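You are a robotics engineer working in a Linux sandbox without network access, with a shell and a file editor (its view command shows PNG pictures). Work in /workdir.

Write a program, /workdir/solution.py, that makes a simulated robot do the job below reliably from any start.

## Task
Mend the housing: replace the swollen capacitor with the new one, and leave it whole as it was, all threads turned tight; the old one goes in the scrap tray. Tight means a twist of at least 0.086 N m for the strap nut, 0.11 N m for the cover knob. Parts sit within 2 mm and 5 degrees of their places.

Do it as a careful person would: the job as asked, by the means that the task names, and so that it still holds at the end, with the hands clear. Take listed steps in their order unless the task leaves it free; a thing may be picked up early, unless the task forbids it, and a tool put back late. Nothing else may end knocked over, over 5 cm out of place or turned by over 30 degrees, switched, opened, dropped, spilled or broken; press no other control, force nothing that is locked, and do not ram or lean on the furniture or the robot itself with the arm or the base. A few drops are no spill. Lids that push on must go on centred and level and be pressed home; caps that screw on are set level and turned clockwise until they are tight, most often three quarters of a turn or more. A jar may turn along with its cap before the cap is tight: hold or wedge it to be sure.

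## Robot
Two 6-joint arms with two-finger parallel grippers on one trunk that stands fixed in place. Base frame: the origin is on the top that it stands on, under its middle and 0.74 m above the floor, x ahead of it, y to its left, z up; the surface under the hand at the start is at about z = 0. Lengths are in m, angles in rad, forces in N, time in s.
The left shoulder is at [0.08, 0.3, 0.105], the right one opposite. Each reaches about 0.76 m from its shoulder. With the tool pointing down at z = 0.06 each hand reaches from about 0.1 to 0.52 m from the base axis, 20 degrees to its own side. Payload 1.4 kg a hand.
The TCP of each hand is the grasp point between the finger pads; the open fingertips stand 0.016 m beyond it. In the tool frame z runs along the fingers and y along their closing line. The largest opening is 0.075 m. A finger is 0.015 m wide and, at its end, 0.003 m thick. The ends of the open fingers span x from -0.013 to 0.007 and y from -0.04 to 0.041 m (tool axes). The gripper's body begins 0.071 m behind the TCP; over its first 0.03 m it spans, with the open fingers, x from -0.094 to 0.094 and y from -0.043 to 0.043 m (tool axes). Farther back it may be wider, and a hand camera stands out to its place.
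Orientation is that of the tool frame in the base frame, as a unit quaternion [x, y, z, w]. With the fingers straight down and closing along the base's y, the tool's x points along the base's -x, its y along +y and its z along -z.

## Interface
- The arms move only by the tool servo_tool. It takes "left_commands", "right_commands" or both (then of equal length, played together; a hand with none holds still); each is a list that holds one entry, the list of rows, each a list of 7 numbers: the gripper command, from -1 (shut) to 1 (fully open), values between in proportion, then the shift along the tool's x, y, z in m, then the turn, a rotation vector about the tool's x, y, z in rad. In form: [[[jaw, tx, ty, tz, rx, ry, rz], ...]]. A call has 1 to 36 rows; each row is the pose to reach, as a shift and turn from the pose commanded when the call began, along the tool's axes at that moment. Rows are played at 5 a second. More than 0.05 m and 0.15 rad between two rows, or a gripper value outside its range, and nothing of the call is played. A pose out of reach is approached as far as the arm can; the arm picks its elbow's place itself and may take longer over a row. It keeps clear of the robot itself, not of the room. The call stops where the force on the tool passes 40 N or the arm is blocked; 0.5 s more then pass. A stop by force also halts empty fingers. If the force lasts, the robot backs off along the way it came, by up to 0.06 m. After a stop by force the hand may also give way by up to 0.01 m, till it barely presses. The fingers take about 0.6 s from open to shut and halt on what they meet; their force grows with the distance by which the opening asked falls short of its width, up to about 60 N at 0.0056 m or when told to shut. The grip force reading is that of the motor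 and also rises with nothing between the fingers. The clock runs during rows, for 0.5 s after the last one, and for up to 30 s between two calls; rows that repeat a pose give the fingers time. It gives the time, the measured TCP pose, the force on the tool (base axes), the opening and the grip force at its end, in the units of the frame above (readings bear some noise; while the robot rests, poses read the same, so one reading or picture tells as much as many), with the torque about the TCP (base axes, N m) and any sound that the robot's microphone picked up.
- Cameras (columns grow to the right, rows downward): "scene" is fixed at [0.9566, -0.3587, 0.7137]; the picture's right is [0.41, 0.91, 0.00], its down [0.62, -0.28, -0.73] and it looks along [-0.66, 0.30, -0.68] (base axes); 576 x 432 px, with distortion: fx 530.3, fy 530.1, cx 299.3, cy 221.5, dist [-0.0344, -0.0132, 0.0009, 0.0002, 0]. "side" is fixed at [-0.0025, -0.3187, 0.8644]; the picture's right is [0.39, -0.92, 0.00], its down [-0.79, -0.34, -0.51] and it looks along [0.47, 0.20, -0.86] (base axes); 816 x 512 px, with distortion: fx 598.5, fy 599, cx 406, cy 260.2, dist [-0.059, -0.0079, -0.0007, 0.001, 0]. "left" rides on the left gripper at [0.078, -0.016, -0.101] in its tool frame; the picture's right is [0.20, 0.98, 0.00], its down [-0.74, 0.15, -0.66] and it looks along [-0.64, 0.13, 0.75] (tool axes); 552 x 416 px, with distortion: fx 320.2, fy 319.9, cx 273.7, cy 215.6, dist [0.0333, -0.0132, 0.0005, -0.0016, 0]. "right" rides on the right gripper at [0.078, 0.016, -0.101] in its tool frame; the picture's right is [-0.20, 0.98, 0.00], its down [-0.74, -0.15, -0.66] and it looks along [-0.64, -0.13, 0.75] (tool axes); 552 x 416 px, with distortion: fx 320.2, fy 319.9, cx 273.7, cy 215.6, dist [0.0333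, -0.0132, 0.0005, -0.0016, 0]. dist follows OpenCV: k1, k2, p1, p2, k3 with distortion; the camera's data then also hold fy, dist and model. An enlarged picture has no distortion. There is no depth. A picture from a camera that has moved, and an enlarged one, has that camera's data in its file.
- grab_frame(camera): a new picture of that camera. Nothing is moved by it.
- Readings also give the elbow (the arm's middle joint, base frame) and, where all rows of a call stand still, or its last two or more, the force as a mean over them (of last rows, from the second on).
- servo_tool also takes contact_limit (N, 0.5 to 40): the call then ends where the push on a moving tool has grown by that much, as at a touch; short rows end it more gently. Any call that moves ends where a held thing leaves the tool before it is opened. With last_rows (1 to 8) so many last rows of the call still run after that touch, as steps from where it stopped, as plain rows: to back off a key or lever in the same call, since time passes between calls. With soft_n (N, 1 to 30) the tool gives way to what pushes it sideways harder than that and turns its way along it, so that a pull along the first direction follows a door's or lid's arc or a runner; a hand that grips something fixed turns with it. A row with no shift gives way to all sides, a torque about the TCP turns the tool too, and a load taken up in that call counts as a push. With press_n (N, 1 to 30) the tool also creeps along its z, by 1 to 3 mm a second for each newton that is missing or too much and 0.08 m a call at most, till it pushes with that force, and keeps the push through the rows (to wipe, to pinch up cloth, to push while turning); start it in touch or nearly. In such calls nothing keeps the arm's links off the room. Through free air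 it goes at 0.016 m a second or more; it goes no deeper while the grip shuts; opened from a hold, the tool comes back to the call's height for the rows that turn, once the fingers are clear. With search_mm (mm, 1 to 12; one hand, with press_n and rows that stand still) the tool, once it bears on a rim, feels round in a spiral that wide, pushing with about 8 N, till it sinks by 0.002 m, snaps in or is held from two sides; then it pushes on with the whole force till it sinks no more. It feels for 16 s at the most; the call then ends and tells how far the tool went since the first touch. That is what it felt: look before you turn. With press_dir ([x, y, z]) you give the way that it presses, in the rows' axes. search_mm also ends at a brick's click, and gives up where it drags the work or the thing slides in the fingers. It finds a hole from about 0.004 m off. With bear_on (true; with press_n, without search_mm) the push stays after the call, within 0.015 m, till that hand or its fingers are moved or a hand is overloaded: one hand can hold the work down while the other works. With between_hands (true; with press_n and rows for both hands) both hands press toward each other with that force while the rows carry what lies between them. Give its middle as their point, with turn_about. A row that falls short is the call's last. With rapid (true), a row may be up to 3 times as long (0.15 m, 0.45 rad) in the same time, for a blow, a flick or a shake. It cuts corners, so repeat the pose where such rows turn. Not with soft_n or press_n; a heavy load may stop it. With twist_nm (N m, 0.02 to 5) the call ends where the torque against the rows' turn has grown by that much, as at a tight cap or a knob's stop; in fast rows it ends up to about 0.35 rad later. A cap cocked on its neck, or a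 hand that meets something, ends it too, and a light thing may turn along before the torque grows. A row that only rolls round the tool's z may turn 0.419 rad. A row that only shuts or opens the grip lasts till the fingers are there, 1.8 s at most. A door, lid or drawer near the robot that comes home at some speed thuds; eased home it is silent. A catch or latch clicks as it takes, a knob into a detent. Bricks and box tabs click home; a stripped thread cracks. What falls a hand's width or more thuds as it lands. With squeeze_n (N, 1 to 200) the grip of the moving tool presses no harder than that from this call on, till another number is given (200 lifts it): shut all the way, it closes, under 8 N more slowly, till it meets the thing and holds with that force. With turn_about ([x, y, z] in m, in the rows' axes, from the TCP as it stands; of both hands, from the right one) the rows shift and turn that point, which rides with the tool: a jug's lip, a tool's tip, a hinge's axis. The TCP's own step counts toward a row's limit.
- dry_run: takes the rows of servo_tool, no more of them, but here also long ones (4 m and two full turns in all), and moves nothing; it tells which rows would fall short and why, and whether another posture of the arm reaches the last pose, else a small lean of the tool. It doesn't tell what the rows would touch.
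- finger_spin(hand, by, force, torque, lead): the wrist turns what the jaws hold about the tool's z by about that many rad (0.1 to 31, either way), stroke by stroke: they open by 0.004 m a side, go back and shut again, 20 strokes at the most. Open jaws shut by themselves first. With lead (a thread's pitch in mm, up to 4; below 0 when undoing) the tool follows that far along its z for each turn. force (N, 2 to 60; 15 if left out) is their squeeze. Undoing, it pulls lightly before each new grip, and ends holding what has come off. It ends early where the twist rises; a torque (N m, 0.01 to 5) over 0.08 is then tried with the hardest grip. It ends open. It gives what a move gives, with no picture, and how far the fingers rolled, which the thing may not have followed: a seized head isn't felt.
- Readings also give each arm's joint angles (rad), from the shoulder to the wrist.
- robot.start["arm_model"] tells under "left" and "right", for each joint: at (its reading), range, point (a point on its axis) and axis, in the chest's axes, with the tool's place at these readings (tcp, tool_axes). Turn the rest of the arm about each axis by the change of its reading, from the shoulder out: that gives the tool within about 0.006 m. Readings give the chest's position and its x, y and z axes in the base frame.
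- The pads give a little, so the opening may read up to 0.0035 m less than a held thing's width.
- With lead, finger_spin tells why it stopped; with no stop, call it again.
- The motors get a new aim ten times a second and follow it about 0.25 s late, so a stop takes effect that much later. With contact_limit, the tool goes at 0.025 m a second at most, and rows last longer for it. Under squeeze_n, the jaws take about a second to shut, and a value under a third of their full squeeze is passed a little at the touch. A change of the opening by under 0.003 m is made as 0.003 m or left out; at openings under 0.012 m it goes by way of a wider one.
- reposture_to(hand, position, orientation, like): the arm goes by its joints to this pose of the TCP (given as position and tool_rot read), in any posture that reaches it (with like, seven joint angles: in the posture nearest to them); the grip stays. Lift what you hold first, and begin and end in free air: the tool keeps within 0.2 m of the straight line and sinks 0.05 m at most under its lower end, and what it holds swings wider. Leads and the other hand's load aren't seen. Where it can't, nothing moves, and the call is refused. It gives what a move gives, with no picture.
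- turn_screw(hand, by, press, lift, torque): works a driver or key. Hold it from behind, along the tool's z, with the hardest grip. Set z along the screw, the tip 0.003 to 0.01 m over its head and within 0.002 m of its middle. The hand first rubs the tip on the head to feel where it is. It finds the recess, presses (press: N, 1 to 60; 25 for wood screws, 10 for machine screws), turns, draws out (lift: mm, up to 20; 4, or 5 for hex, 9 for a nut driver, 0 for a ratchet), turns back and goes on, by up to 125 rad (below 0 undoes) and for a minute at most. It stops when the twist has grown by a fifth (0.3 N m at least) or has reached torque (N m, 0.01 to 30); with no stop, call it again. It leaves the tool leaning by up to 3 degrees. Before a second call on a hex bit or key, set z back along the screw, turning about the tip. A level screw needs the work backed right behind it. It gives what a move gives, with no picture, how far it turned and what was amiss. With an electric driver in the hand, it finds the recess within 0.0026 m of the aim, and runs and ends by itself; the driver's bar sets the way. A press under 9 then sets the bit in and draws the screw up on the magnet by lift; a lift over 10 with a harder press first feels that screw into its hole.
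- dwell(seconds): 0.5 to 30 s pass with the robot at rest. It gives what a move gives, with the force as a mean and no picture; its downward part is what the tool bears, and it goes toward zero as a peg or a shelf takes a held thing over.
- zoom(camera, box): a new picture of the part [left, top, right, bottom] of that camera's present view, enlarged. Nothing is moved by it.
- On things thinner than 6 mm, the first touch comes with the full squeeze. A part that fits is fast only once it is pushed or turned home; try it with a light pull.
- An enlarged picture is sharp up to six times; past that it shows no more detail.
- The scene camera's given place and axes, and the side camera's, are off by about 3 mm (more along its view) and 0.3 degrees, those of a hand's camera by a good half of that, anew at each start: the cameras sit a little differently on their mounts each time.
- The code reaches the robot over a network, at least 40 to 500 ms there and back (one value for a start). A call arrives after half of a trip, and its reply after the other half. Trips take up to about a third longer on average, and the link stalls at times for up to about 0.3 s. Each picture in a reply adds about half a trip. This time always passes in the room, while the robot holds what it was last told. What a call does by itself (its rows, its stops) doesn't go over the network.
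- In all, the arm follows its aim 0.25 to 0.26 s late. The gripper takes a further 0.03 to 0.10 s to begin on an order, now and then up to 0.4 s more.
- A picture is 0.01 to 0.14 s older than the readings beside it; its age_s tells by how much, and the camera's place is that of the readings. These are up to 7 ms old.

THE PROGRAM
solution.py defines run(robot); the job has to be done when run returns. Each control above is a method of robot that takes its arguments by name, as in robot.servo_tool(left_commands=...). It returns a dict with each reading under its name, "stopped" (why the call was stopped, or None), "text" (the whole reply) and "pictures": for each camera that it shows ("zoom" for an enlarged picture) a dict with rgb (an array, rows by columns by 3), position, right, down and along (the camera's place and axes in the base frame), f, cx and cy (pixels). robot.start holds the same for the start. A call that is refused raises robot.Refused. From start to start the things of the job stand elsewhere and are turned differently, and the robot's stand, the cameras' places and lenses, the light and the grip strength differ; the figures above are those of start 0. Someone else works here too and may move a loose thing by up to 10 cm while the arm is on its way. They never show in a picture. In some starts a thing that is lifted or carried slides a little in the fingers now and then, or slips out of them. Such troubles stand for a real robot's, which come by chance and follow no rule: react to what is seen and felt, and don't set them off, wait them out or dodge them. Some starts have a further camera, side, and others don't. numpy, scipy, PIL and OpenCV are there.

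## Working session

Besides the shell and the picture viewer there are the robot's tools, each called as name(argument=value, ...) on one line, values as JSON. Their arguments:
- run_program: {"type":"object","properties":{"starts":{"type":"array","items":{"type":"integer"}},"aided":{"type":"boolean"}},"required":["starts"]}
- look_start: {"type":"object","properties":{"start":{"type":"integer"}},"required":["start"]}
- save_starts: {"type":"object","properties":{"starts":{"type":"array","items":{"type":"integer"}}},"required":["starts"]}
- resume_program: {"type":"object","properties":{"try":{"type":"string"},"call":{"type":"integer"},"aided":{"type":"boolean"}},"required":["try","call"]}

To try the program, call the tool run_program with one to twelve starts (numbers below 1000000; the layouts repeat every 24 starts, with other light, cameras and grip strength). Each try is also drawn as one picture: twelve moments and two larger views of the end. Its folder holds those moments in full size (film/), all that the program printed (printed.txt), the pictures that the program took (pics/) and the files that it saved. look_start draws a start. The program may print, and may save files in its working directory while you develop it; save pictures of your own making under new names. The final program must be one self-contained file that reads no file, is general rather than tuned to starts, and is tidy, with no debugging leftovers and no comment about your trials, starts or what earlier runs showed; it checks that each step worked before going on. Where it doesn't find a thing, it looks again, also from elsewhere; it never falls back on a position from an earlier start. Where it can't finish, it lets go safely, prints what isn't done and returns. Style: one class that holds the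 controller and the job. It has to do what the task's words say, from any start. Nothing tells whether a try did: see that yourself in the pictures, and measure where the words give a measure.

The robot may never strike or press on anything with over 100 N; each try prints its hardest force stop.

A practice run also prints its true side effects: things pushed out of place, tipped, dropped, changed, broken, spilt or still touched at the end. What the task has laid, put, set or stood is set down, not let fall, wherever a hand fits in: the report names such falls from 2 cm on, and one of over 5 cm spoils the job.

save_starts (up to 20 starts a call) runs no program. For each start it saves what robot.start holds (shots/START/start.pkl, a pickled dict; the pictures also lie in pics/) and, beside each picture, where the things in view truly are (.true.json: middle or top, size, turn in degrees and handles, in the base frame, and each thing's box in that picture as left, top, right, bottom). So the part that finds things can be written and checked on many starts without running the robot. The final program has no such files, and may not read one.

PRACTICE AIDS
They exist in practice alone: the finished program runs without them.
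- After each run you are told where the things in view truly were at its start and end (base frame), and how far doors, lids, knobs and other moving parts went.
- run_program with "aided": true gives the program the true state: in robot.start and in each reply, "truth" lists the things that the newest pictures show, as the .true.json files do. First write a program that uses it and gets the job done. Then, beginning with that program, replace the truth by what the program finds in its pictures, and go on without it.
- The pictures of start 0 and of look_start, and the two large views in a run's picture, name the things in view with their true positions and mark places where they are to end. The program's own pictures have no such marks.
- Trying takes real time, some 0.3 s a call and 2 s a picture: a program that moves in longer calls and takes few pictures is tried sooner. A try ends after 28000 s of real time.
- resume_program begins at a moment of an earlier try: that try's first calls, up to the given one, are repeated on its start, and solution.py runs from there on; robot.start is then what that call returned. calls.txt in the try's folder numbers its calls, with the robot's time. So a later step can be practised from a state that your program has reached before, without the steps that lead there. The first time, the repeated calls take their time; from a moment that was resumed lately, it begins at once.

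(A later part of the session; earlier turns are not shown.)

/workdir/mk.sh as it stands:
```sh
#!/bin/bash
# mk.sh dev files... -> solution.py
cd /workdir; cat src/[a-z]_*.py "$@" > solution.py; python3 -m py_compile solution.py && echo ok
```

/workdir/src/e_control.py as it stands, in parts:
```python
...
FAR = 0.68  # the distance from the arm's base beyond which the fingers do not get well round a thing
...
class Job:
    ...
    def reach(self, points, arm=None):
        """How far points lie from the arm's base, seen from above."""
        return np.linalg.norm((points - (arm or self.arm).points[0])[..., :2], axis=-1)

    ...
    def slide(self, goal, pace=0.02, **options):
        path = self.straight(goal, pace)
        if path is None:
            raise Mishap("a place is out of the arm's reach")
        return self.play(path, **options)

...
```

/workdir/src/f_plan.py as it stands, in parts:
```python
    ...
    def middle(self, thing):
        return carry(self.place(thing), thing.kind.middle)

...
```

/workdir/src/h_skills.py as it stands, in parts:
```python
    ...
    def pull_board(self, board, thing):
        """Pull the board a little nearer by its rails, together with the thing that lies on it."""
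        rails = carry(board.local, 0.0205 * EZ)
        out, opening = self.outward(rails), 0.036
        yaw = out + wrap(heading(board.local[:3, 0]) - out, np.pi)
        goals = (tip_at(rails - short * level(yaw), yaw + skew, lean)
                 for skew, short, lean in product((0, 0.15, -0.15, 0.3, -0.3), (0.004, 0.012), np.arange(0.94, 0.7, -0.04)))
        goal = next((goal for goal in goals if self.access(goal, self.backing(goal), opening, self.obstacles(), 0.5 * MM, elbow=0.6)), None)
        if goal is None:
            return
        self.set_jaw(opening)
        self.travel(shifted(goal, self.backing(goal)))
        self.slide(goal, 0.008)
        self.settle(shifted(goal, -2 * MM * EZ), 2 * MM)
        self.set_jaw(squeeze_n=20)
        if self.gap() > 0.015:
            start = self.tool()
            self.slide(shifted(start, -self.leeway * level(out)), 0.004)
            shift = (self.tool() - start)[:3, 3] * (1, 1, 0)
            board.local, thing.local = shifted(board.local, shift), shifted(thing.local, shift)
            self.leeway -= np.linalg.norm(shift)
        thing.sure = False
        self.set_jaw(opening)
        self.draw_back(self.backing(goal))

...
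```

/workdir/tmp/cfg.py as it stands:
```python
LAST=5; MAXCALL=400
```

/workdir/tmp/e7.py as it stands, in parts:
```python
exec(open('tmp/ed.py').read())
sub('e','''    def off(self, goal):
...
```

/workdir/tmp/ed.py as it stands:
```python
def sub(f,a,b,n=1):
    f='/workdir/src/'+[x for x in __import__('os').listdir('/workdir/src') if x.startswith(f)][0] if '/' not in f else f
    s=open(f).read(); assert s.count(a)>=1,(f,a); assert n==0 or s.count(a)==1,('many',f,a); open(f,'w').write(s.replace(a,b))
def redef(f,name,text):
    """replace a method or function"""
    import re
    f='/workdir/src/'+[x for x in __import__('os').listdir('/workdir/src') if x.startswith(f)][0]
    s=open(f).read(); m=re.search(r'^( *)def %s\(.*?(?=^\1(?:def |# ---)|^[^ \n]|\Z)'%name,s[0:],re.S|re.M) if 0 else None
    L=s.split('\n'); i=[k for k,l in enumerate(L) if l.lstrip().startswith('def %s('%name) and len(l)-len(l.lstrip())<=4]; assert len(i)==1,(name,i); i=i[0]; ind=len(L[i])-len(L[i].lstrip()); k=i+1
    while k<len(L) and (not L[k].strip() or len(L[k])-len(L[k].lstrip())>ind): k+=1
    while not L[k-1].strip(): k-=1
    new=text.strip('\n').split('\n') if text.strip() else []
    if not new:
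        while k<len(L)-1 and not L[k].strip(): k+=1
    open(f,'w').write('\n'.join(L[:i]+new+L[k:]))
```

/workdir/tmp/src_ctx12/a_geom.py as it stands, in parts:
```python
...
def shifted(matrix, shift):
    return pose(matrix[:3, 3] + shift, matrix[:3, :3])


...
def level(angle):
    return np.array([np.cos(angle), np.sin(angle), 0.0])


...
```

run_program(starts=[47,11,116,131,20,35,36,32,34,38,39,46], aided=true)

```text
start 47: the program ran to its end; ended at 167 s after 105 calls; force stops 0; side effects: none; picture: runs/056_start47/film.png
truly, at the start (base frame, m): brown switch housing middle [0.347, -0.234, 0.049], turned -7.0 degrees; housing cover middle [0.347, -0.234, 0.052], turned -7.0 degrees; new capacitor middle [0.709, -0.121, 0.023], turned 47.0 degrees; cover knob middle [0.347, -0.234, 0.097], turned -7.0 degrees; scrap top [0.18, -0.122, 0.004], turned -5.0 degrees; switch housing leaflet middle [0.334, 0.139, 0.133], turned 8.0 degrees; scrap tray middle [0.18, -0.122, 0.015], turned -5.0 degrees; spares board middle [0.676, -0.11, 0.01], turned 26.0 degrees
truly, at the end (base frame, m): brown switch housing middle [0.347, -0.234, 0.049], turned -7.0 degrees; housing cover middle [0.347, -0.234, 0.052], turned -7.0 degrees; new capacitor middle [0.29, -0.319, 0.019], turned -171.0 degrees; cover knob middle [0.347, -0.234, 0.097], turned -7.0 degrees; scrap top [0.18, -0.122, 0.004], turned -5.0 degrees; switch housing leaflet middle [0.334, 0.139, 0.133], turned 8.0 degrees; scrap tray middle [0.18, -0.122, 0.015], turned -5.0 degrees; spares board middle [0.636, -0.122, 0.01], turned 33.0 degrees
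Trying again: the new capacitor slipped out of the fingers.
The capacitor is replaced and the housing is closed and tight.

start 11: the program ran to its end; ended at 157 s after 94 calls; force stops 0; side effects: none; picture: runs/056_start11/film.png
truly, at the start (base frame, m): brown switch housing middle [0.22, -0.014, 0.049], turned -82.0 degrees; housing cover middle [0.22, -0.014, 0.052], turned -82.0 degrees; new capacitor middle [0.278, -0.196, 0.021], turned 25.0 degrees; cover knob middle [0.22, -0.014, 0.097], turned -82.0 degrees; scrap top [0.248, 0.389, 0.004], turned -89.0 degrees; scrap tray middle [0.248, 0.389, 0.015], turned -89.0 degrees; spares board middle [0.232, -0.196, 0.01], turned -93.0 degrees; switch housing leaflet middle [0.445, 0.042, 0.133], turned -85.0 degrees; teal t-shirt middle [0.26, -0.621, 0.002], its own corners (two of the hem, then the upper outer ends) [[0.078, -0.881, 0.002], [0.442, -0.881, 0.003], [0.534, -0.494, 0.003], [-0.014, -0.494, 0.003]], the middle of its top edge [0.26, -0.397, 0.002], 100% lying open
truly, at the end (base frame, m): brown switch housing middle [0.22, -0.014, 0.049], turned -82.0 degrees; housing cover middle [0.22, -0.014, 0.052], turned -82.0 degrees; new capacitor middle [0.121, 0.068, 0.019], turned -57.0 degrees; cover knob middle [0.22, -0.014, 0.097], turned -82.0 degrees; scrap top [0.248, 0.389, 0.004], turned -89.0 degrees; spares board middle [0.232, -0.196, 0.01], turned -93.0 degrees; switch housing leaflet middle [0.445, 0.042, 0.133], turned -85.0 degrees; scrap tray middle [0.248, 0.389, 0.015], turned -89.0 degrees; teal t-shirt middle [0.26, -0.621, 0.002], its own corners (two of the hem, then the upper outer ends) [[0.078, -0.881, 0.002], [0.442, -0.881, 0.003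], [0.534, -0.494, 0.003], [-0.014, -0.494, 0.003]], the middle of its top edge [0.26, -0.397, 0.002], 100% lying open
The capacitor is replaced and the housing is closed and tight.

start 116: the program ran to its end; ended at 121 s after 62 calls; force stops 0; side effects: none; picture: runs/056_start116/film.png
truly, at the start (base frame, m): brown switch housing middle [0.217, 0.06, 0.049], turned 150.0 degrees; housing cover middle [0.217, 0.06, 0.052], turned 150.0 degrees; new capacitor middle [-0.133, 0.098, 0.021], turned -120.0 degrees; cover knob middle [0.217, 0.06, 0.097], turned 150.0 degrees; scrap top [0.237, -0.227, 0.004], turned 152.0 degrees; scrap tray middle [0.237, -0.227, 0.015], turned 152.0 degrees
truly, at the end (base frame, m): brown switch housing middle [0.217, 0.06, 0.049], turned 150.0 degrees; housing cover middle [0.217, 0.06, 0.052], turned 150.0 degrees; new capacitor middle [0.216, 0.163, 0.019], turned -40.0 degrees; cover knob middle [0.217, 0.06, 0.097], turned 150.0 degrees; scrap top [0.237, -0.227, 0.004], turned 152.0 degrees; spares board middle [-0.106, 0.134, 0.01], turned 120.0 degrees; scrap tray middle [0.237, -0.227, 0.015], turned 152.0 degrees
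The capacitor is replaced and the housing is closed and tight.

start 131: the program ran to its end; ended at 116 s after 62 calls; force stops 0; side effects: none; picture: runs/056_start131/film.png
truly, at the start (base frame, m): brown switch housing middle [0.22, -0.014, 0.049], turned -82.0 degrees; housing cover middle [0.22, -0.014, 0.052], turned -82.0 degrees; new capacitor middle [0.278, -0.196, 0.021], turned 25.0 degrees; cover knob middle [0.22, -0.014, 0.097], turned -82.0 degrees; scrap top [0.248, 0.389, 0.004], turned -89.0 degrees; scrap tray middle [0.248, 0.389, 0.015], turned -89.0 degrees; spares board middle [0.232, -0.196, 0.01], turned -93.0 degrees; switch housing leaflet middle [0.445, 0.042, 0.133], turned -85.0 degrees; motor cover board middle [0.37, 0.36, -0.198], turned -90.0 degrees; teal t-shirt middle [0.26, -0.621, 0.002], its own corners (two of the hem, then the upper outer ends) [[0.078, -0.881, 0.002], [0.442, -0.881, 0.003], [0.534, -0.494, 0.003], [-0.014, -0.494, 0.003]], the middle of its top edge [0.26, -0.397, 0.002], 100% lying open; rotor ring middle [0.37, 0.476, -0.19], turned -90.0 degrees
truly, at the end (base frame, m): brown switch housing middle [0.22, -0.014, 0.049], turned -82.0 degrees; housing cover middle [0.22, -0.014, 0.052], turned -82.0 degrees; new capacitor middle [0.15, 0.073, 0.019], turned -50.0 degrees; cover knob middle [0.22, -0.014, 0.097], turned -82.0 degrees; scrap top [0.248, 0.389, 0.004], turned -89.0 degrees; switch housing leaflet middle [0.445, 0.042, 0.133], turned -85.0 degrees; spares board middle [0.232, -0.196, 0.01], turned -93.0 degrees; scrap tray middle [0.248, 0.389, 0.015], turned -89.0 degrees; teal t-shirt middle [0.26, -0.621, 0.002], its own corners (two of the hem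, then the upper outer ends) [[0.078, -0.881, 0.002], [0.442, -0.881, 0.003], [0.534, -0.494, 0.003], [-0.014, -0.494, 0.003]], the middle of its top edge [0.26, -0.397, 0.002], 100% lying open; motor cover board middle [0.37, 0.36, -0.198], turned -90.0 degrees
The capacitor is replaced and the housing is closed and tight.

start 20: the program ran to its end; ended at 239 s after 181 calls; force stops 0; side effects: none; picture: runs/056_start20/film.png
truly, at the start (base frame, m): brown switch housing middle [0.217, 0.06, 0.049], turned 150.0 degrees; housing cover middle [0.217, 0.06, 0.052], turned 150.0 degrees; new capacitor middle [-0.133, 0.098, 0.021], turned -120.0 degrees; cover knob middle [0.217, 0.06, 0.097], turned 150.0 degrees; scrap top [0.237, -0.227, 0.004], turned 152.0 degrees; scrap tray middle [0.237, -0.227, 0.015], turned 152.0 degrees; rotor ring middle [0.216, -0.386, -0.19], turned 135.0 degrees; motor cover board middle [0.134, -0.304, -0.198], turned 135.0 degrees
truly, at the end (base frame, m): brown switch housing middle [0.217, 0.06, 0.049], turned 150.0 degrees; housing cover middle [0.217, 0.06, 0.052], turned 150.0 degrees; new capacitor middle [0.205, -0.051, 0.019], turned -65.0 degrees; cover knob middle [0.217, 0.06, 0.097], turned 150.0 degrees; scrap top [0.237, -0.227, 0.004], turned 152.0 degrees; scrap tray middle [0.237, -0.227, 0.015], turned 152.0 degrees; spares board middle [-0.106, 0.134, 0.01], turned 120.0 degrees; switch housing leaflet middle [-0.179, -0.063, 0.133], turned 135.0 degrees; motor cover board middle [0.134, -0.304, -0.198], turned 135.0 degrees; rotor ring middle [0.216, -0.386, -0.19], turned 135.0 degrees
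Trying again: the new capacitor slipped out of the fingers.
Trying again: the fingers missed the new capacitor.
Trying again: the fingers missed the new capacitor.
The capacitor is replaced and the housing is closed and tight.

start 35: the program ran to its end; ended at 117 s after 63 calls; force stops 0; side effects: none; picture: runs/056_start35/film.png
truly, at the start (base frame, m): brown switch housing middle [0.22, -0.014, 0.049], turned -82.0 degrees; housing cover middle [0.22, -0.014, 0.052], turned -82.0 degrees; new capacitor middle [0.278, -0.196, 0.021], turned 25.0 degrees; cover knob middle [0.22, -0.014, 0.097], turned -82.0 degrees; scrap top [0.248, 0.389, 0.004], turned -89.0 degrees; scrap tray middle [0.248, 0.389, 0.015], turned -89.0 degrees; spares board middle [0.232, -0.196, 0.01], turned -93.0 degrees; switch housing leaflet middle [0.445, 0.042, 0.133], turned -85.0 degrees; teal t-shirt middle [0.26, -0.621, 0.002], its own corners (two of the hem, then the upper outer ends) [[0.078, -0.881, 0.002], [0.442, -0.881, 0.003], [0.534, -0.494, 0.003], [-0.014, -0.494, 0.003]], the middle of its top edge [0.26, -0.397, 0.002], 100% lying open
truly, at the end (base frame, m): brown switch housing middle [0.22, -0.014, 0.049], turned -82.0 degrees; housing cover middle [0.22, -0.014, 0.052], turned -82.0 degrees; new capacitor middle [0.149, 0.073, 0.019], turned -50.0 degrees; cover knob middle [0.22, -0.014, 0.097], turned -82.0 degrees; scrap top [0.248, 0.389, 0.004], turned -89.0 degrees; switch housing leaflet middle [0.445, 0.042, 0.133], turned -85.0 degrees; spares board middle [0.232, -0.196, 0.01], turned -93.0 degrees; scrap tray middle [0.248, 0.389, 0.015], turned -89.0 degrees; teal t-shirt middle [0.26, -0.621, 0.002],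 its own corners (two of the hem, then the upper outer ends) [[0.078, -0.881, 0.002], [0.442, -0.881, 0.003], [0.534, -0.494, 0.003], [-0.014, -0.494, 0.003]], the middle of its top edge [0.26, -0.397, 0.002], 100% lying open
The capacitor is replaced and the housing is closed and tight.

start 36: the program ran to its end; ended at 122 s after 64 calls; force stops 0; side effects: none; picture: runs/056_start36/film.png
truly, at the start (base frame, m): brown switch housing middle [0.197, 0.032, 0.049], turned -123.0 degrees; housing cover middle [0.197, 0.032, 0.052], turned -123.0 degrees; new capacitor middle [0.267, -0.219, 0.021], turned 130.0 degrees; cover knob middle [0.197, 0.032, 0.097], turned -123.0 degrees; scrap top [0.241, 0.364, 0.004], turned -79.0 degrees; scrap tray middle [0.241, 0.364, 0.015], turned -79.0 degrees; switch housing leaflet middle [0.438, 0.112, 0.133], turned -92.0 degrees; spares board middle [0.227, -0.203, 0.01], turned -105.0 degrees; teal t-shirt middle [0.26, -0.621, 0.002], its own corners (two of the hem, then the upper outer ends) [[0.078, -0.881, 0.002], [0.442, -0.881, 0.003], [0.534, -0.494, 0.003], [-0.014, -0.494, 0.003]], the middle of its top edge [0.26, -0.397, 0.002], 100% lying open
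truly, at the end (base frame, m): brown switch housing middle [0.197, 0.032, 0.049], turned -123.0 degrees; housing cover middle [0.197, 0.032, 0.052], turned -123.0 degrees; new capacitor middle [0.144, 0.125, 0.019], turned -62.0 degrees; cover knob middle [0.197, 0.032, 0.097], turned -123.0 degrees; scrap top [0.241, 0.364, 0.004], turned -79.0 degrees; scrap tray middle [0.241, 0.364, 0.015], turned -79.0 degrees; switch housing leaflet middle [0.438, 0.112, 0.133], turned -92.0 degrees; spares board middle [0.227, -0.203, 0.01], turned -105.0 degrees; teal t-shirt middle [0.26, -0.621, 0.002], its own corners (two of the hem, then the upper outer ends) [[0.078, -0.881, 0.002], [0.442, -0.881, 0.003], [0.534, -0.494, 0.003], [-0.014, -0.494, 0.003]], the middle of its top edge [0.26, -0.397, 0.002], 100% lying open
The capacitor is replaced and the housing is closed and tight.

start 32: the program ran to its end; ended at 66 s after 41 calls; force stops 0; side effects: none; picture: runs/056_start32/film.png
truly, at the start (base frame, m): brown switch housing middle [0.205, 0.049, 0.049], turned 166.0 degrees; housing cover middle [0.205, 0.049, 0.052], turned 166.0 degrees; new capacitor middle [-0.107, 0.168, 0.023], turned 86.0 degrees; cover knob middle [0.205, 0.049, 0.097], turned 166.0 degrees; scrap top [0.261, -0.209, 0.004], turned 122.0 degrees; scrap tray middle [0.261, -0.209, 0.015], turned 122.0 degrees; motor cover board middle [0.134, -0.304, -0.198], turned 135.0 degrees
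truly, at the end (base frame, m): brown switch housing middle [0.205, 0.049, 0.049], turned 166.0 degrees; housing cover middle [0.205, 0.049, 0.052], turned 166.0 degrees; new capacitor middle [0.225, 0.147, 0.019], turned -59.0 degrees; cover knob middle [0.205, 0.049, 0.097], turned 166.0 degrees; scrap top [0.261, -0.209, 0.004], turned 122.0 degrees; scrap tray middle [0.261, -0.209, 0.015], turned 122.0 degrees; spares board middle [-0.139, 0.166, 0.01], turned 110.0 degrees
The capacitor is replaced and the housing is closed and tight.

start 34: the program ran to its end; ended at 59 s after 39 calls; force stops 0; side effects: none; picture: runs/056_start34/film.png
truly, at the start (base frame, m): brown switch housing middle [0.39, 0.241, 0.049], turned 148.0 degrees; housing cover middle [0.39, 0.241, 0.052], turned 148.0 degrees; new capacitor middle [0.058, 0.106, 0.016], turned 142.0 degrees; cover knob middle [0.39, 0.241, 0.097], turned 148.0 degrees; scrap top [0.637, 0.119, 0.004], turned 158.0 degrees; switch housing leaflet middle [0.465, -0.137, 0.133], turned -173.0 degrees; scrap tray middle [0.637, 0.119, 0.015], turned 158.0 degrees; spares board middle [0.136, 0.074, 0.01], turned -176.0 degrees
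truly, at the end (base frame, m): brown switch housing middle [0.39, 0.241, 0.049], turned 148.0 degrees; housing cover middle [0.39, 0.241, 0.052], turned 148.0 degrees; new capacitor middle [0.281, 0.196, 0.019], turned -176.0 degrees; cover knob middle [0.39, 0.241, 0.097], turned 148.0 degrees; scrap top [0.637, 0.119, 0.004], turned 158.0 degrees; switch housing leaflet middle [0.465, -0.137, 0.133], turned -173.0 degrees; spares board middle [0.136, 0.074, 0.01], turned -176.0 degrees; scrap tray middle [0.637, 0.119, 0.015], turned 158.0 degrees
The capacitor is replaced and the housing is closed and tight.

start 38: the program ran to its end; ended at 80 s after 60 calls; force stops 0; side effects: none; picture: runs/056_start38/film.png
truly, at the start (base frame, m): brown switch housing middle [0.375, 0.12, 0.049], turned -108.0 degrees; housing cover middle [0.375, 0.12, 0.052], turned -108.0 degrees; new capacitor middle [0.113, -0.002, 0.014], turned -173.0 degrees; cover knob middle [0.375, 0.12, 0.097], turned -108.0 degrees; scrap top [0.663, 0.097, 0.004], turned -159.0 degrees; switch housing leaflet middle [0.508, -0.113, 0.133], turned 178.0 degrees; scrap tray middle [0.663, 0.097, 0.015], turned -159.0 degrees; spares board middle [0.131, 0.077, 0.01], turned -175.0 degrees
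truly, at the end (base frame, m): brown switch housing middle [0.375, 0.12, 0.049], turned -108.0 degrees; housing cover middle [0.375, 0.12, 0.052], turned -108.0 degrees; new capacitor middle [0.257, 0.064, 0.019], turned 142.0 degrees; cover knob middle [0.375, 0.12, 0.097], turned -108.0 degrees; scrap top [0.663, 0.097, 0.004], turned -159.0 degrees; spares board middle [0.131, 0.077, 0.01], turned -175.0 degrees; switch housing leaflet middle [0.508, -0.113, 0.133], turned 178.0 degrees; scrap tray middle [0.663, 0.097, 0.015], turned -159.0 degrees
The capacitor is replaced and the housing is closed and tight.

start 39: the program ran to its end; ended at 54 s after 39 calls; force stops 0; side effects: none; picture: runs/056_start39/film.png
truly, at the start (base frame, m): brown switch housing middle [0.354, 0.233, 0.049], turned 163.0 degrees; housing cover middle [0.354, 0.233, 0.052], turned 163.0 degrees; new capacitor middle [0.186, 0.133, 0.021], turned -84.0 degrees; cover knob middle [0.354, 0.233, 0.097], turned 163.0 degrees; scrap top [0.648, 0.092, 0.004], turned 169.0 degrees; switch housing leaflet middle [0.386, -0.114, 0.133], turned -179.0 degrees; scrap tray middle [0.648, 0.092, 0.015], turned 169.0 degrees; spares board middle [0.14, 0.086, 0.01], turned -180.0 degrees
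truly, at the end (base frame, m): brown switch housing middle [0.354, 0.233, 0.049], turned 163.0 degrees; housing cover middle [0.354, 0.233, 0.052], turned 163.0 degrees; new capacitor middle [0.412, 0.32, 0.019], turned 4.0 degrees; cover knob middle [0.354, 0.233, 0.097], turned 163.0 degrees; scrap top [0.648, 0.092, 0.004], turned 169.0 degrees; switch housing leaflet middle [0.386, -0.114, 0.133], turned -179.0 degrees; scrap tray middle [0.648, 0.092, 0.015], turned 169.0 degrees; spares board middle [0.14, 0.086, 0.01], turned -180.0 degrees
The capacitor is replaced and the housing is closed and tight.

start 46: the program ran to its end; ended at 102 s after 77 calls; force stops 0; side effects: none; picture: runs/056_start46/film.png
truly, at the start (base frame, m): brown switch housing middle [0.381, 0.227, 0.049], turned 176.0 degrees; housing cover middle [0.381, 0.227, 0.052], turned 176.0 degrees; new capacitor middle [0.149, 0.129, 0.021], turned 12.0 degrees; cover knob middle [0.381, 0.227, 0.097], turned 176.0 degrees; scrap top [0.619, 0.069, 0.004], turned 153.0 degrees; switch housing leaflet middle [0.466, -0.153, 0.133], turned -177.0 degrees; scrap tray middle [0.619, 0.069, 0.015], turned 153.0 degrees; spares board middle [0.162, 0.084, 0.01], turned -170.0 degrees
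truly, at the end (base frame, m): brown switch housing middle [0.381, 0.227, 0.049], turned 176.0 degrees; housing cover middle [0.381, 0.227, 0.052], turned 176.0 degrees; new capacitor middle [0.301, 0.317, 0.019], turned -8.0 degrees; cover knob middle [0.381, 0.227, 0.097], turned 176.0 degrees; scrap top [0.619, 0.069, 0.004], turned 153.0 degrees; switch housing leaflet middle [0.466, -0.153, 0.133], turned -177.0 degrees; spares board middle [0.162, 0.084, 0.01], turned -170.0 degrees; scrap tray middle [0.619, 0.069, 0.015], turned 153.0 degrees
Trying again: the new capacitor slipped out of the fingers.
The capacitor is replaced and the housing is closed and tight.
```

```bash
cd /workdir; for s in 47 20 46; do echo "-- $s"; awk '/STEP 4/{on=1} on' runs/056_start$s/trace.txt | cut -c1-150 | sed 's/new capacitor//' | head -42; done; grep -h "sight_housing" runs/056*/trace.txt | grep -o "sup [0-9.]* .*mis [0-9]*" | awk '{print $2,$NF}' | sort | head -5 | tr '\n' ';'
```

```text
-- 47
19 32 == STEP 4 stand the  ready real 46
30 52   check_seat   d[0. 0. 0.] r[0. 0. 0.] err[11.  1. -3.] tilt 97/97
33 57   sight_flat  board d[0.9 1.7 0. ] r[  0.    0.  179.3] sup 0.86 n231 v8 err[10.  1.  0.]
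34 57   make_out   d[ 0.3  0.3 -0.2] r[ 1.6 -0.4 -0.2] sup 0.99 n119 v9 err[12.  2. -4.] tilt 98/97
34 57   spot   d[ 0.3  0.3 -0.2] r[ 1.6 -0.4 -0.2] err[12.  2. -4.] tilt 98/97
40 69   sight   d[-2.1 -1.4  1. ] r[-0.9 -1.4 -0.7] sup 0.97 n99 v10 err[ 9. -0. -2.] tilt 96/97
44 74   sight   d[-0.4 -0.1  0.2] r[ 0.1 -0.  -0.1] sup 0.93 n123 v11 err[ 9. -0. -2.] tilt 96/97
46 77  grasp  lean 53 r 647 elbow 0.74 tip [ 1.7 -2.2 19. ] [  0.3  -3.6 -99.9]
48 80    gap 36.4/37.0
50 84 !! Mishap the  slipped out of the fingers @ prepare>stand_up>pick>draw_back>play>play>command>command
57 92   check_seat   d[0. 0. 0.] r[0. 0. 0.] err[-1. 11. -5.] tilt 0/97
59 96   sight_flat  board d[-10.4  -6.2   0. ] r[  -0.    -0.  -172.7] sup 0.78 n246 v12 err[11.  2.  0.]
60 96   make_out   d[ 0.2  4.5 23.1] r[68.8 70.7 -4.1] sup 0.95 n120 v13 err[12.  2. -3.] tilt 99/97
60 96   spot   d[ 0.2  4.5 23.1] r[68.8 70.7 -4.1] err[12.  2. -3.] tilt 99/97
64 106   sight   d[-2.1 -2.  -1. ] r[-1.4 -2.7 -0.8] sup 0.94 n99 v14 err[10.  0. -3.] tilt 96/97
68 110   sight   d[-0.5  0.1  0. ] r[0.2 0.  0.1] sup 0.99 n96 v15 err[ 9.  0. -3.] tilt 96/97
70 113  grasp  lean 49 r 632 elbow 0.85 tip [ 1.4  5.2 20.2] [   0.6   -2.6 -100. ]
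72 116    gap 36.0/37.0
76 120   sight_held   d[0.4 0.3 0.6] r[-0.   0.4  0.2] sup 0.82 n68 v16
78 126   sight_held   d[-0.2 -0.1  0.1] r[-0.1 -0.3  0.2] sup 0.90 n68 v17
80 129   press 4 -> 1.5 off [3.8 0. ] F [-0.7 -0.1  1.7] <genexpr>
80 129  release  table [ 528.9 -167.2   11.9] tilt 90
84 133   sight   d[ 1.4 -1.9 -0.8] r[-0.8  1.1  1.5] sup 0.95 n117 v18 err[12.  1.  1.] tilt 89/90
87 140   sight   d[ 0.  -0.5 -2.8] r[-0.4 -0.9  0.2] sup 0.92 n102 v19 err[12.  0. -1.] tilt 89/90
89 142   sight   d[-1.1 -0.4  0.1] r[ 0.2 -0.2 -0.3] sup 1.00 n102 v20 err[11. -0. -1.] tilt 90/90
94 148  grasp  lean 51 r 473 elbow 1.56 tip [ 0.3  1.4 22. ] [-100.     2.4   -0.1]
95 150    gap 37.4/37.5
97 151   sight_held   d[0.3 0.1 0.8] r[ 0.1  1.7 -0.6] sup 0.98 n54 v21
99 159   sight_held   d[-0.4 -0.1  0.6] r[ 0.  -0.2 -0.4] sup 1.00 n54 v22
101 162   press 4 -> 0.8 off [0.6 2.7] F [-0.4 -1.4  3.4] <genexpr>
101 162  release  table [ 300.5 -321.5    0.9] tilt 0
105 166   sight   d[-0.5  4.  -1.1] r[0.  0.  0.1] sup 1.00 n102 v23 err[10.  1. -1.]
105 166 == END
-- 20
19 34 == STEP 4 stand the  ready real 51
24 42   sight   d[-0.2 -1.9 -1. ] r[ 0.6  0.2 -0.1] sup 1.00 n123 v8 err[3. 5. 1.] tilt 89/90
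26 44   sight   d[-0.4  0.1 -0.2] r[-0.1  0.2 -0.3] sup 1.00 n123 v9 err[2. 5. 1.] tilt 89/90
31 48  grasp  lean 10 r 276 elbow 2.12 tip [-0.2 -0.  24.2] [100.    0.   -0.3]
32 50    gap 37.2/37.5
34 52   sight_held   d[ 0.3  0.2 -0.4] r[ 0.  -0.4 -0.1] sup 1.00 n55 v10
36 66 !! Mishap the  slipped out of the fingers @ prepare>stand_up>set_down>approach>play>play>command>command
40 70   check_seat   d[0. 0. 0.] r[0. 0. 0.] err[-12. -30.  -1.] tilt 0/180
42 72   sight_flat  board d[-2.7  3.   0. ] r[0.  0.  0.2] sup 0.95 n145 v11 err[-0.  8.  0.]
43 72   make_out   d[13.2 38.9 38. ] r[  68.9 -162.6   -0.9] sup 0.97 n104 v12 err[0. 8. 1.] tilt 177/180
43 72   spot   d[13.2 38.9 38. ] r[  68.9 -162.6   -0.9] err[0. 8. 1.] tilt 177/180
46 78   sight   d[ 1.9 -2.8  1.2] r[ 1.2 -2.8 -0.5] sup 0.98 n119 v13 err[3. 6. 2.] tilt 179/180
48 79   sight   d[-1.9  0.4 -0.4] r[-0.9 -4.1 -1. ] sup 0.88 n111 v14 err[3. 6. 1.] tilt 176/180
53 83  grasp  lean 49 r 245 elbow 2.67 tip [ 0.2  3.7 23.3] [99.9  0.3 -3.2]
54 85    gap 37.4/37.5
56 86   sight_held   d[0.1 0.6 0.6] r[ 0.   1.4 -0.4] sup 0.95 n83 v15
59 99   sight_held   d[ 0.3 -0.2 -0.8] r[ 0.  -2.9 -0.2] sup 1.00 n83 v16
61 102   press 4 -> 4.1 off [-7. -0.] F [2.7 2.2 7.5] <genexpr>
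61 102  release  table [185.7 188.9  22.4] tilt 102
65 105   sight   d[ -1.1   0.1 -11.6] r[-1.6  8.   0. ] sup 0.97 n115 v17 err[ 7. -0. -1.] tilt 94/90
68 110   sight   d[-3.4 -0.  -1.4] r[-2.   4.7 -0.3] sup 1.00 n102 v18 err[ 3. -0. -0.] tilt 89/90
70 112   sight   d[-0.8 -0.5 -0.5] r[ 0.1 -0.1 -0.2] sup 1.00 n102 v19 err[ 2. -1. -1.] tilt 89/90
80 122    MISS gap 56.9/37.5
83 126 !! Mishap the fingers missed the  @ prepare>stand_up>pick>missed>missed
87 130   check_seat   d[0. 0. 0.] r[0. 0. 0.] err[ 2. -1. -1.] tilt 89/90
91 136   make_out   d[ 1.4 -0.6  1.3] r[ 0.7 -0.3  0.1] sup 0.94 n133 v21 err[ 4. -1.  0.] tilt 90/90
91 136   spot   d[ 1.4 -0.6  1.3] r[ 0.7 -0.3  0.1] err[ 4. -1.  0.] tilt 90/90
94 140   sight   d[2.  1.  0.2] r[-0.9  0.2  0.3] sup 1.00 n125 v22 err[ 6. -0.  1.] tilt 89/90
96 142   sight   d[ 0.4 -0.2 -0.2] r[ 0.1  0.4 -0.1] sup 1.00 n123 v23 err[ 6. -1.  0.] tilt 89/90
101 146  grasp  lean 1 r 153 elbow 2.46 tip [ 0.7  0.4 25.1] [100.   -0.9   0.5]
102 147    gap 37.2/37.5
104 149   sight_held   d[-0.3  0.   2. ] r[ 0.  -1.6 -0.1] sup 1.00 n81 v24
106 153   sight_held   d[-0.1  0.   0.1] r[ 0.  -0.1 -0. ] sup 0.99 n81 v25
108 155   press 4 -> 0.7 off [-1.9  1.1] F [2.6 1.3 8.8] <genexpr>
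108 155  release  table [191.1 190.   10.6] tilt 90
112 159   sight   d[-1.6  0.8 -0. ] r[-0.9  0.  -0.2] sup 1.00 n126 v26 err[4. 0. 1.] tilt 89/90
115 163   sight   d[-1.6 -0.2 -0.9] r[0.4 0.3 0. ] sup 1.00 n102 v27 err[ 3. -0. -0.] tilt 89/90
117 165   sight   d[-0.9 -0.6 -0.4] r[-0.  -0.1 -0.2] sup 1.00 n102 v28 err[ 2. -1. -1.] tilt 89/90
127 175    MISS gap 52.9/37.5
130 178 !! Mishap the fingers missed the  @ prepare>stand_up>pick>missed>missed
134 182   check_seat   d[0. 0. 0.] r[0. 0. 0.] err[ 2. -1. -1.] tilt 89/90
137 187   make_out   d[ 1.1 -0.3  1.1] r[ 1.  -0.2  0.2] sup 0.95 n133 v30 err[ 3. -1.  0.] tilt 90/90
-- 46
16 23 == STEP 4 stand the  ready real 46
21 30   sight   d[ 0.7 -0.   0.8] r[-0.1 -1.1  0.2] sup 0.98 n136 v8 err[-4.  4. -1.] tilt 90/90
23 31   sight   d[-0.5  0.3  0.2] r[ 0.3 -0.4 -0.1] sup 0.98 n135 v9 err[-4.  5. -1.] tilt 91/90
26 34  grasp  lean 0 r 186 elbow 2.37 tip [-0.3  0.1 18.1] [   0.    -0.4 -100. ]
27 36    gap 36.0/37.0
29 39 !! Mishap the  slipped out of the fingers @ prepare>stand_up>pick>draw_back>play>play>command>command
33 44   check_seat   d[0. 0. 0.] r[0. 0. 0.] err[-8. 16. -3.] tilt 0/90
35 47   sight_flat  board d[0. 2. 0.] r[ 0.  0. -0.] sup 0.74 n273 v10 err[-4.  6.  0.]
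36 47   make_out   d[ 3.1  7.4 17.4] r[ 87.3  14.2 -11.2] sup 0.97 n119 v11 err[-4.  5. -3.] tilt 88/90
36 47   spot   d[ 3.1  7.4 17.4] r[ 87.3  14.2 -11.2] err[-4.  5. -3.] tilt 88/90
39 52   sight   d[-0.9 -0.4  2.4] r[ 1.5 -1.3  0.9] sup 1.00 n136 v12 err[-4.  5. -1.] tilt 90/90
41 54   sight   d[ 0.   0.3 -0. ] r[-0.1 -0.2  0.1] sup 1.00 n136 v13 err[-4.  5. -1.] tilt 90/90
43 56  grasp  lean 1 r 183 elbow 2.37 tip [ 0.2 -0.4 18.6] [  -0.3   -0.4 -100. ]
44 57    gap 36.0/37.0
46 59   sight_held   d[-0.2  0.2 -0.2] r[-0.  -0.7  0.1] sup 1.00 n83 v14
49 67   sight_held   d[ 0.2 -0.   0.3] r[ 0.  -0.4 -0.3] sup 0.98 n83 v15
52 71   press 4 -> 1.1 off [-3.7  2.5] F [ 4.4 -2.4  6.1] <genexpr>
52 71  release  table [480.5 144.3  11.2] tilt 90
57 76   sight   d[-0.   0.   0.6] r[ 0.7 -0.1 -0.3] sup 0.98 n136 v16 err[-4.  6.  2.] tilt 90/90
61 82   sight   d[ 0.2  0.8 -1.1] r[-2.  -0.4 -0.8] sup 1.00 n102 v17 err[-4.  7.  1.] tilt 89/90
63 84   sight   d[-0.4  0.7  0.2] r[ 0.3 -0.   0.4] sup 1.00 n102 v18 err[-4.  7.  1.] tilt 90/90
66 86  grasp  lean 51 r 432 elbow 1.75 tip [-0.2  0.8 22.1] [-100.     2.2   -0.4]
67 88    gap 37.3/37.5
69 90   sight_held   d[ 0.2 -0.1 -0.2] r[ 0.1 -0.  -0.5] sup 1.00 n57 v19
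71 95   sight_held   d[-0.1  0.2 -0.2] r[ 0.1 -0.3 -0.6] sup 1.00 n55 v20
73 98   press 4 -> 3.4 off [-2.  -3.2] F [0.1 1.4 4.1] <genexpr>
73 98  release  table [297.5 321.2   3.5] tilt 0
77 102   sight   d[-5.  -6.4 -5. ] r[0.  0.  0.5] sup 1.00 n102 v21 err[-9. -2. -2.]
77 102 == END
0.83 1;0.85 0;0.90 0;0.91 5;0.92 3;
```

```bash
cd /workdir; cat > tmp/e.py <<'E'
exec(open('tmp/ed.py').read())
sub('h','self.slide(shifted(start, -self.leeway * level(out)), 0.004)','self.slide(shifted(start, -min(self.leeway, self.reach(self.middle(thing)) - FAR + 0.018) * level(out)), 0.004)')
E
python3 tmp/e.py; echo "MAXCALL=2200" > tmp/cfg.py; ./mk.sh dev/mix.py tmp/cfg.py; rm -rf tmp/src_ctx14; cp -r src tmp/src_ctx14; df -h /workdir | tail -1
```

```text
ok
/dev/vda        252G   12G   70G  15% /
```

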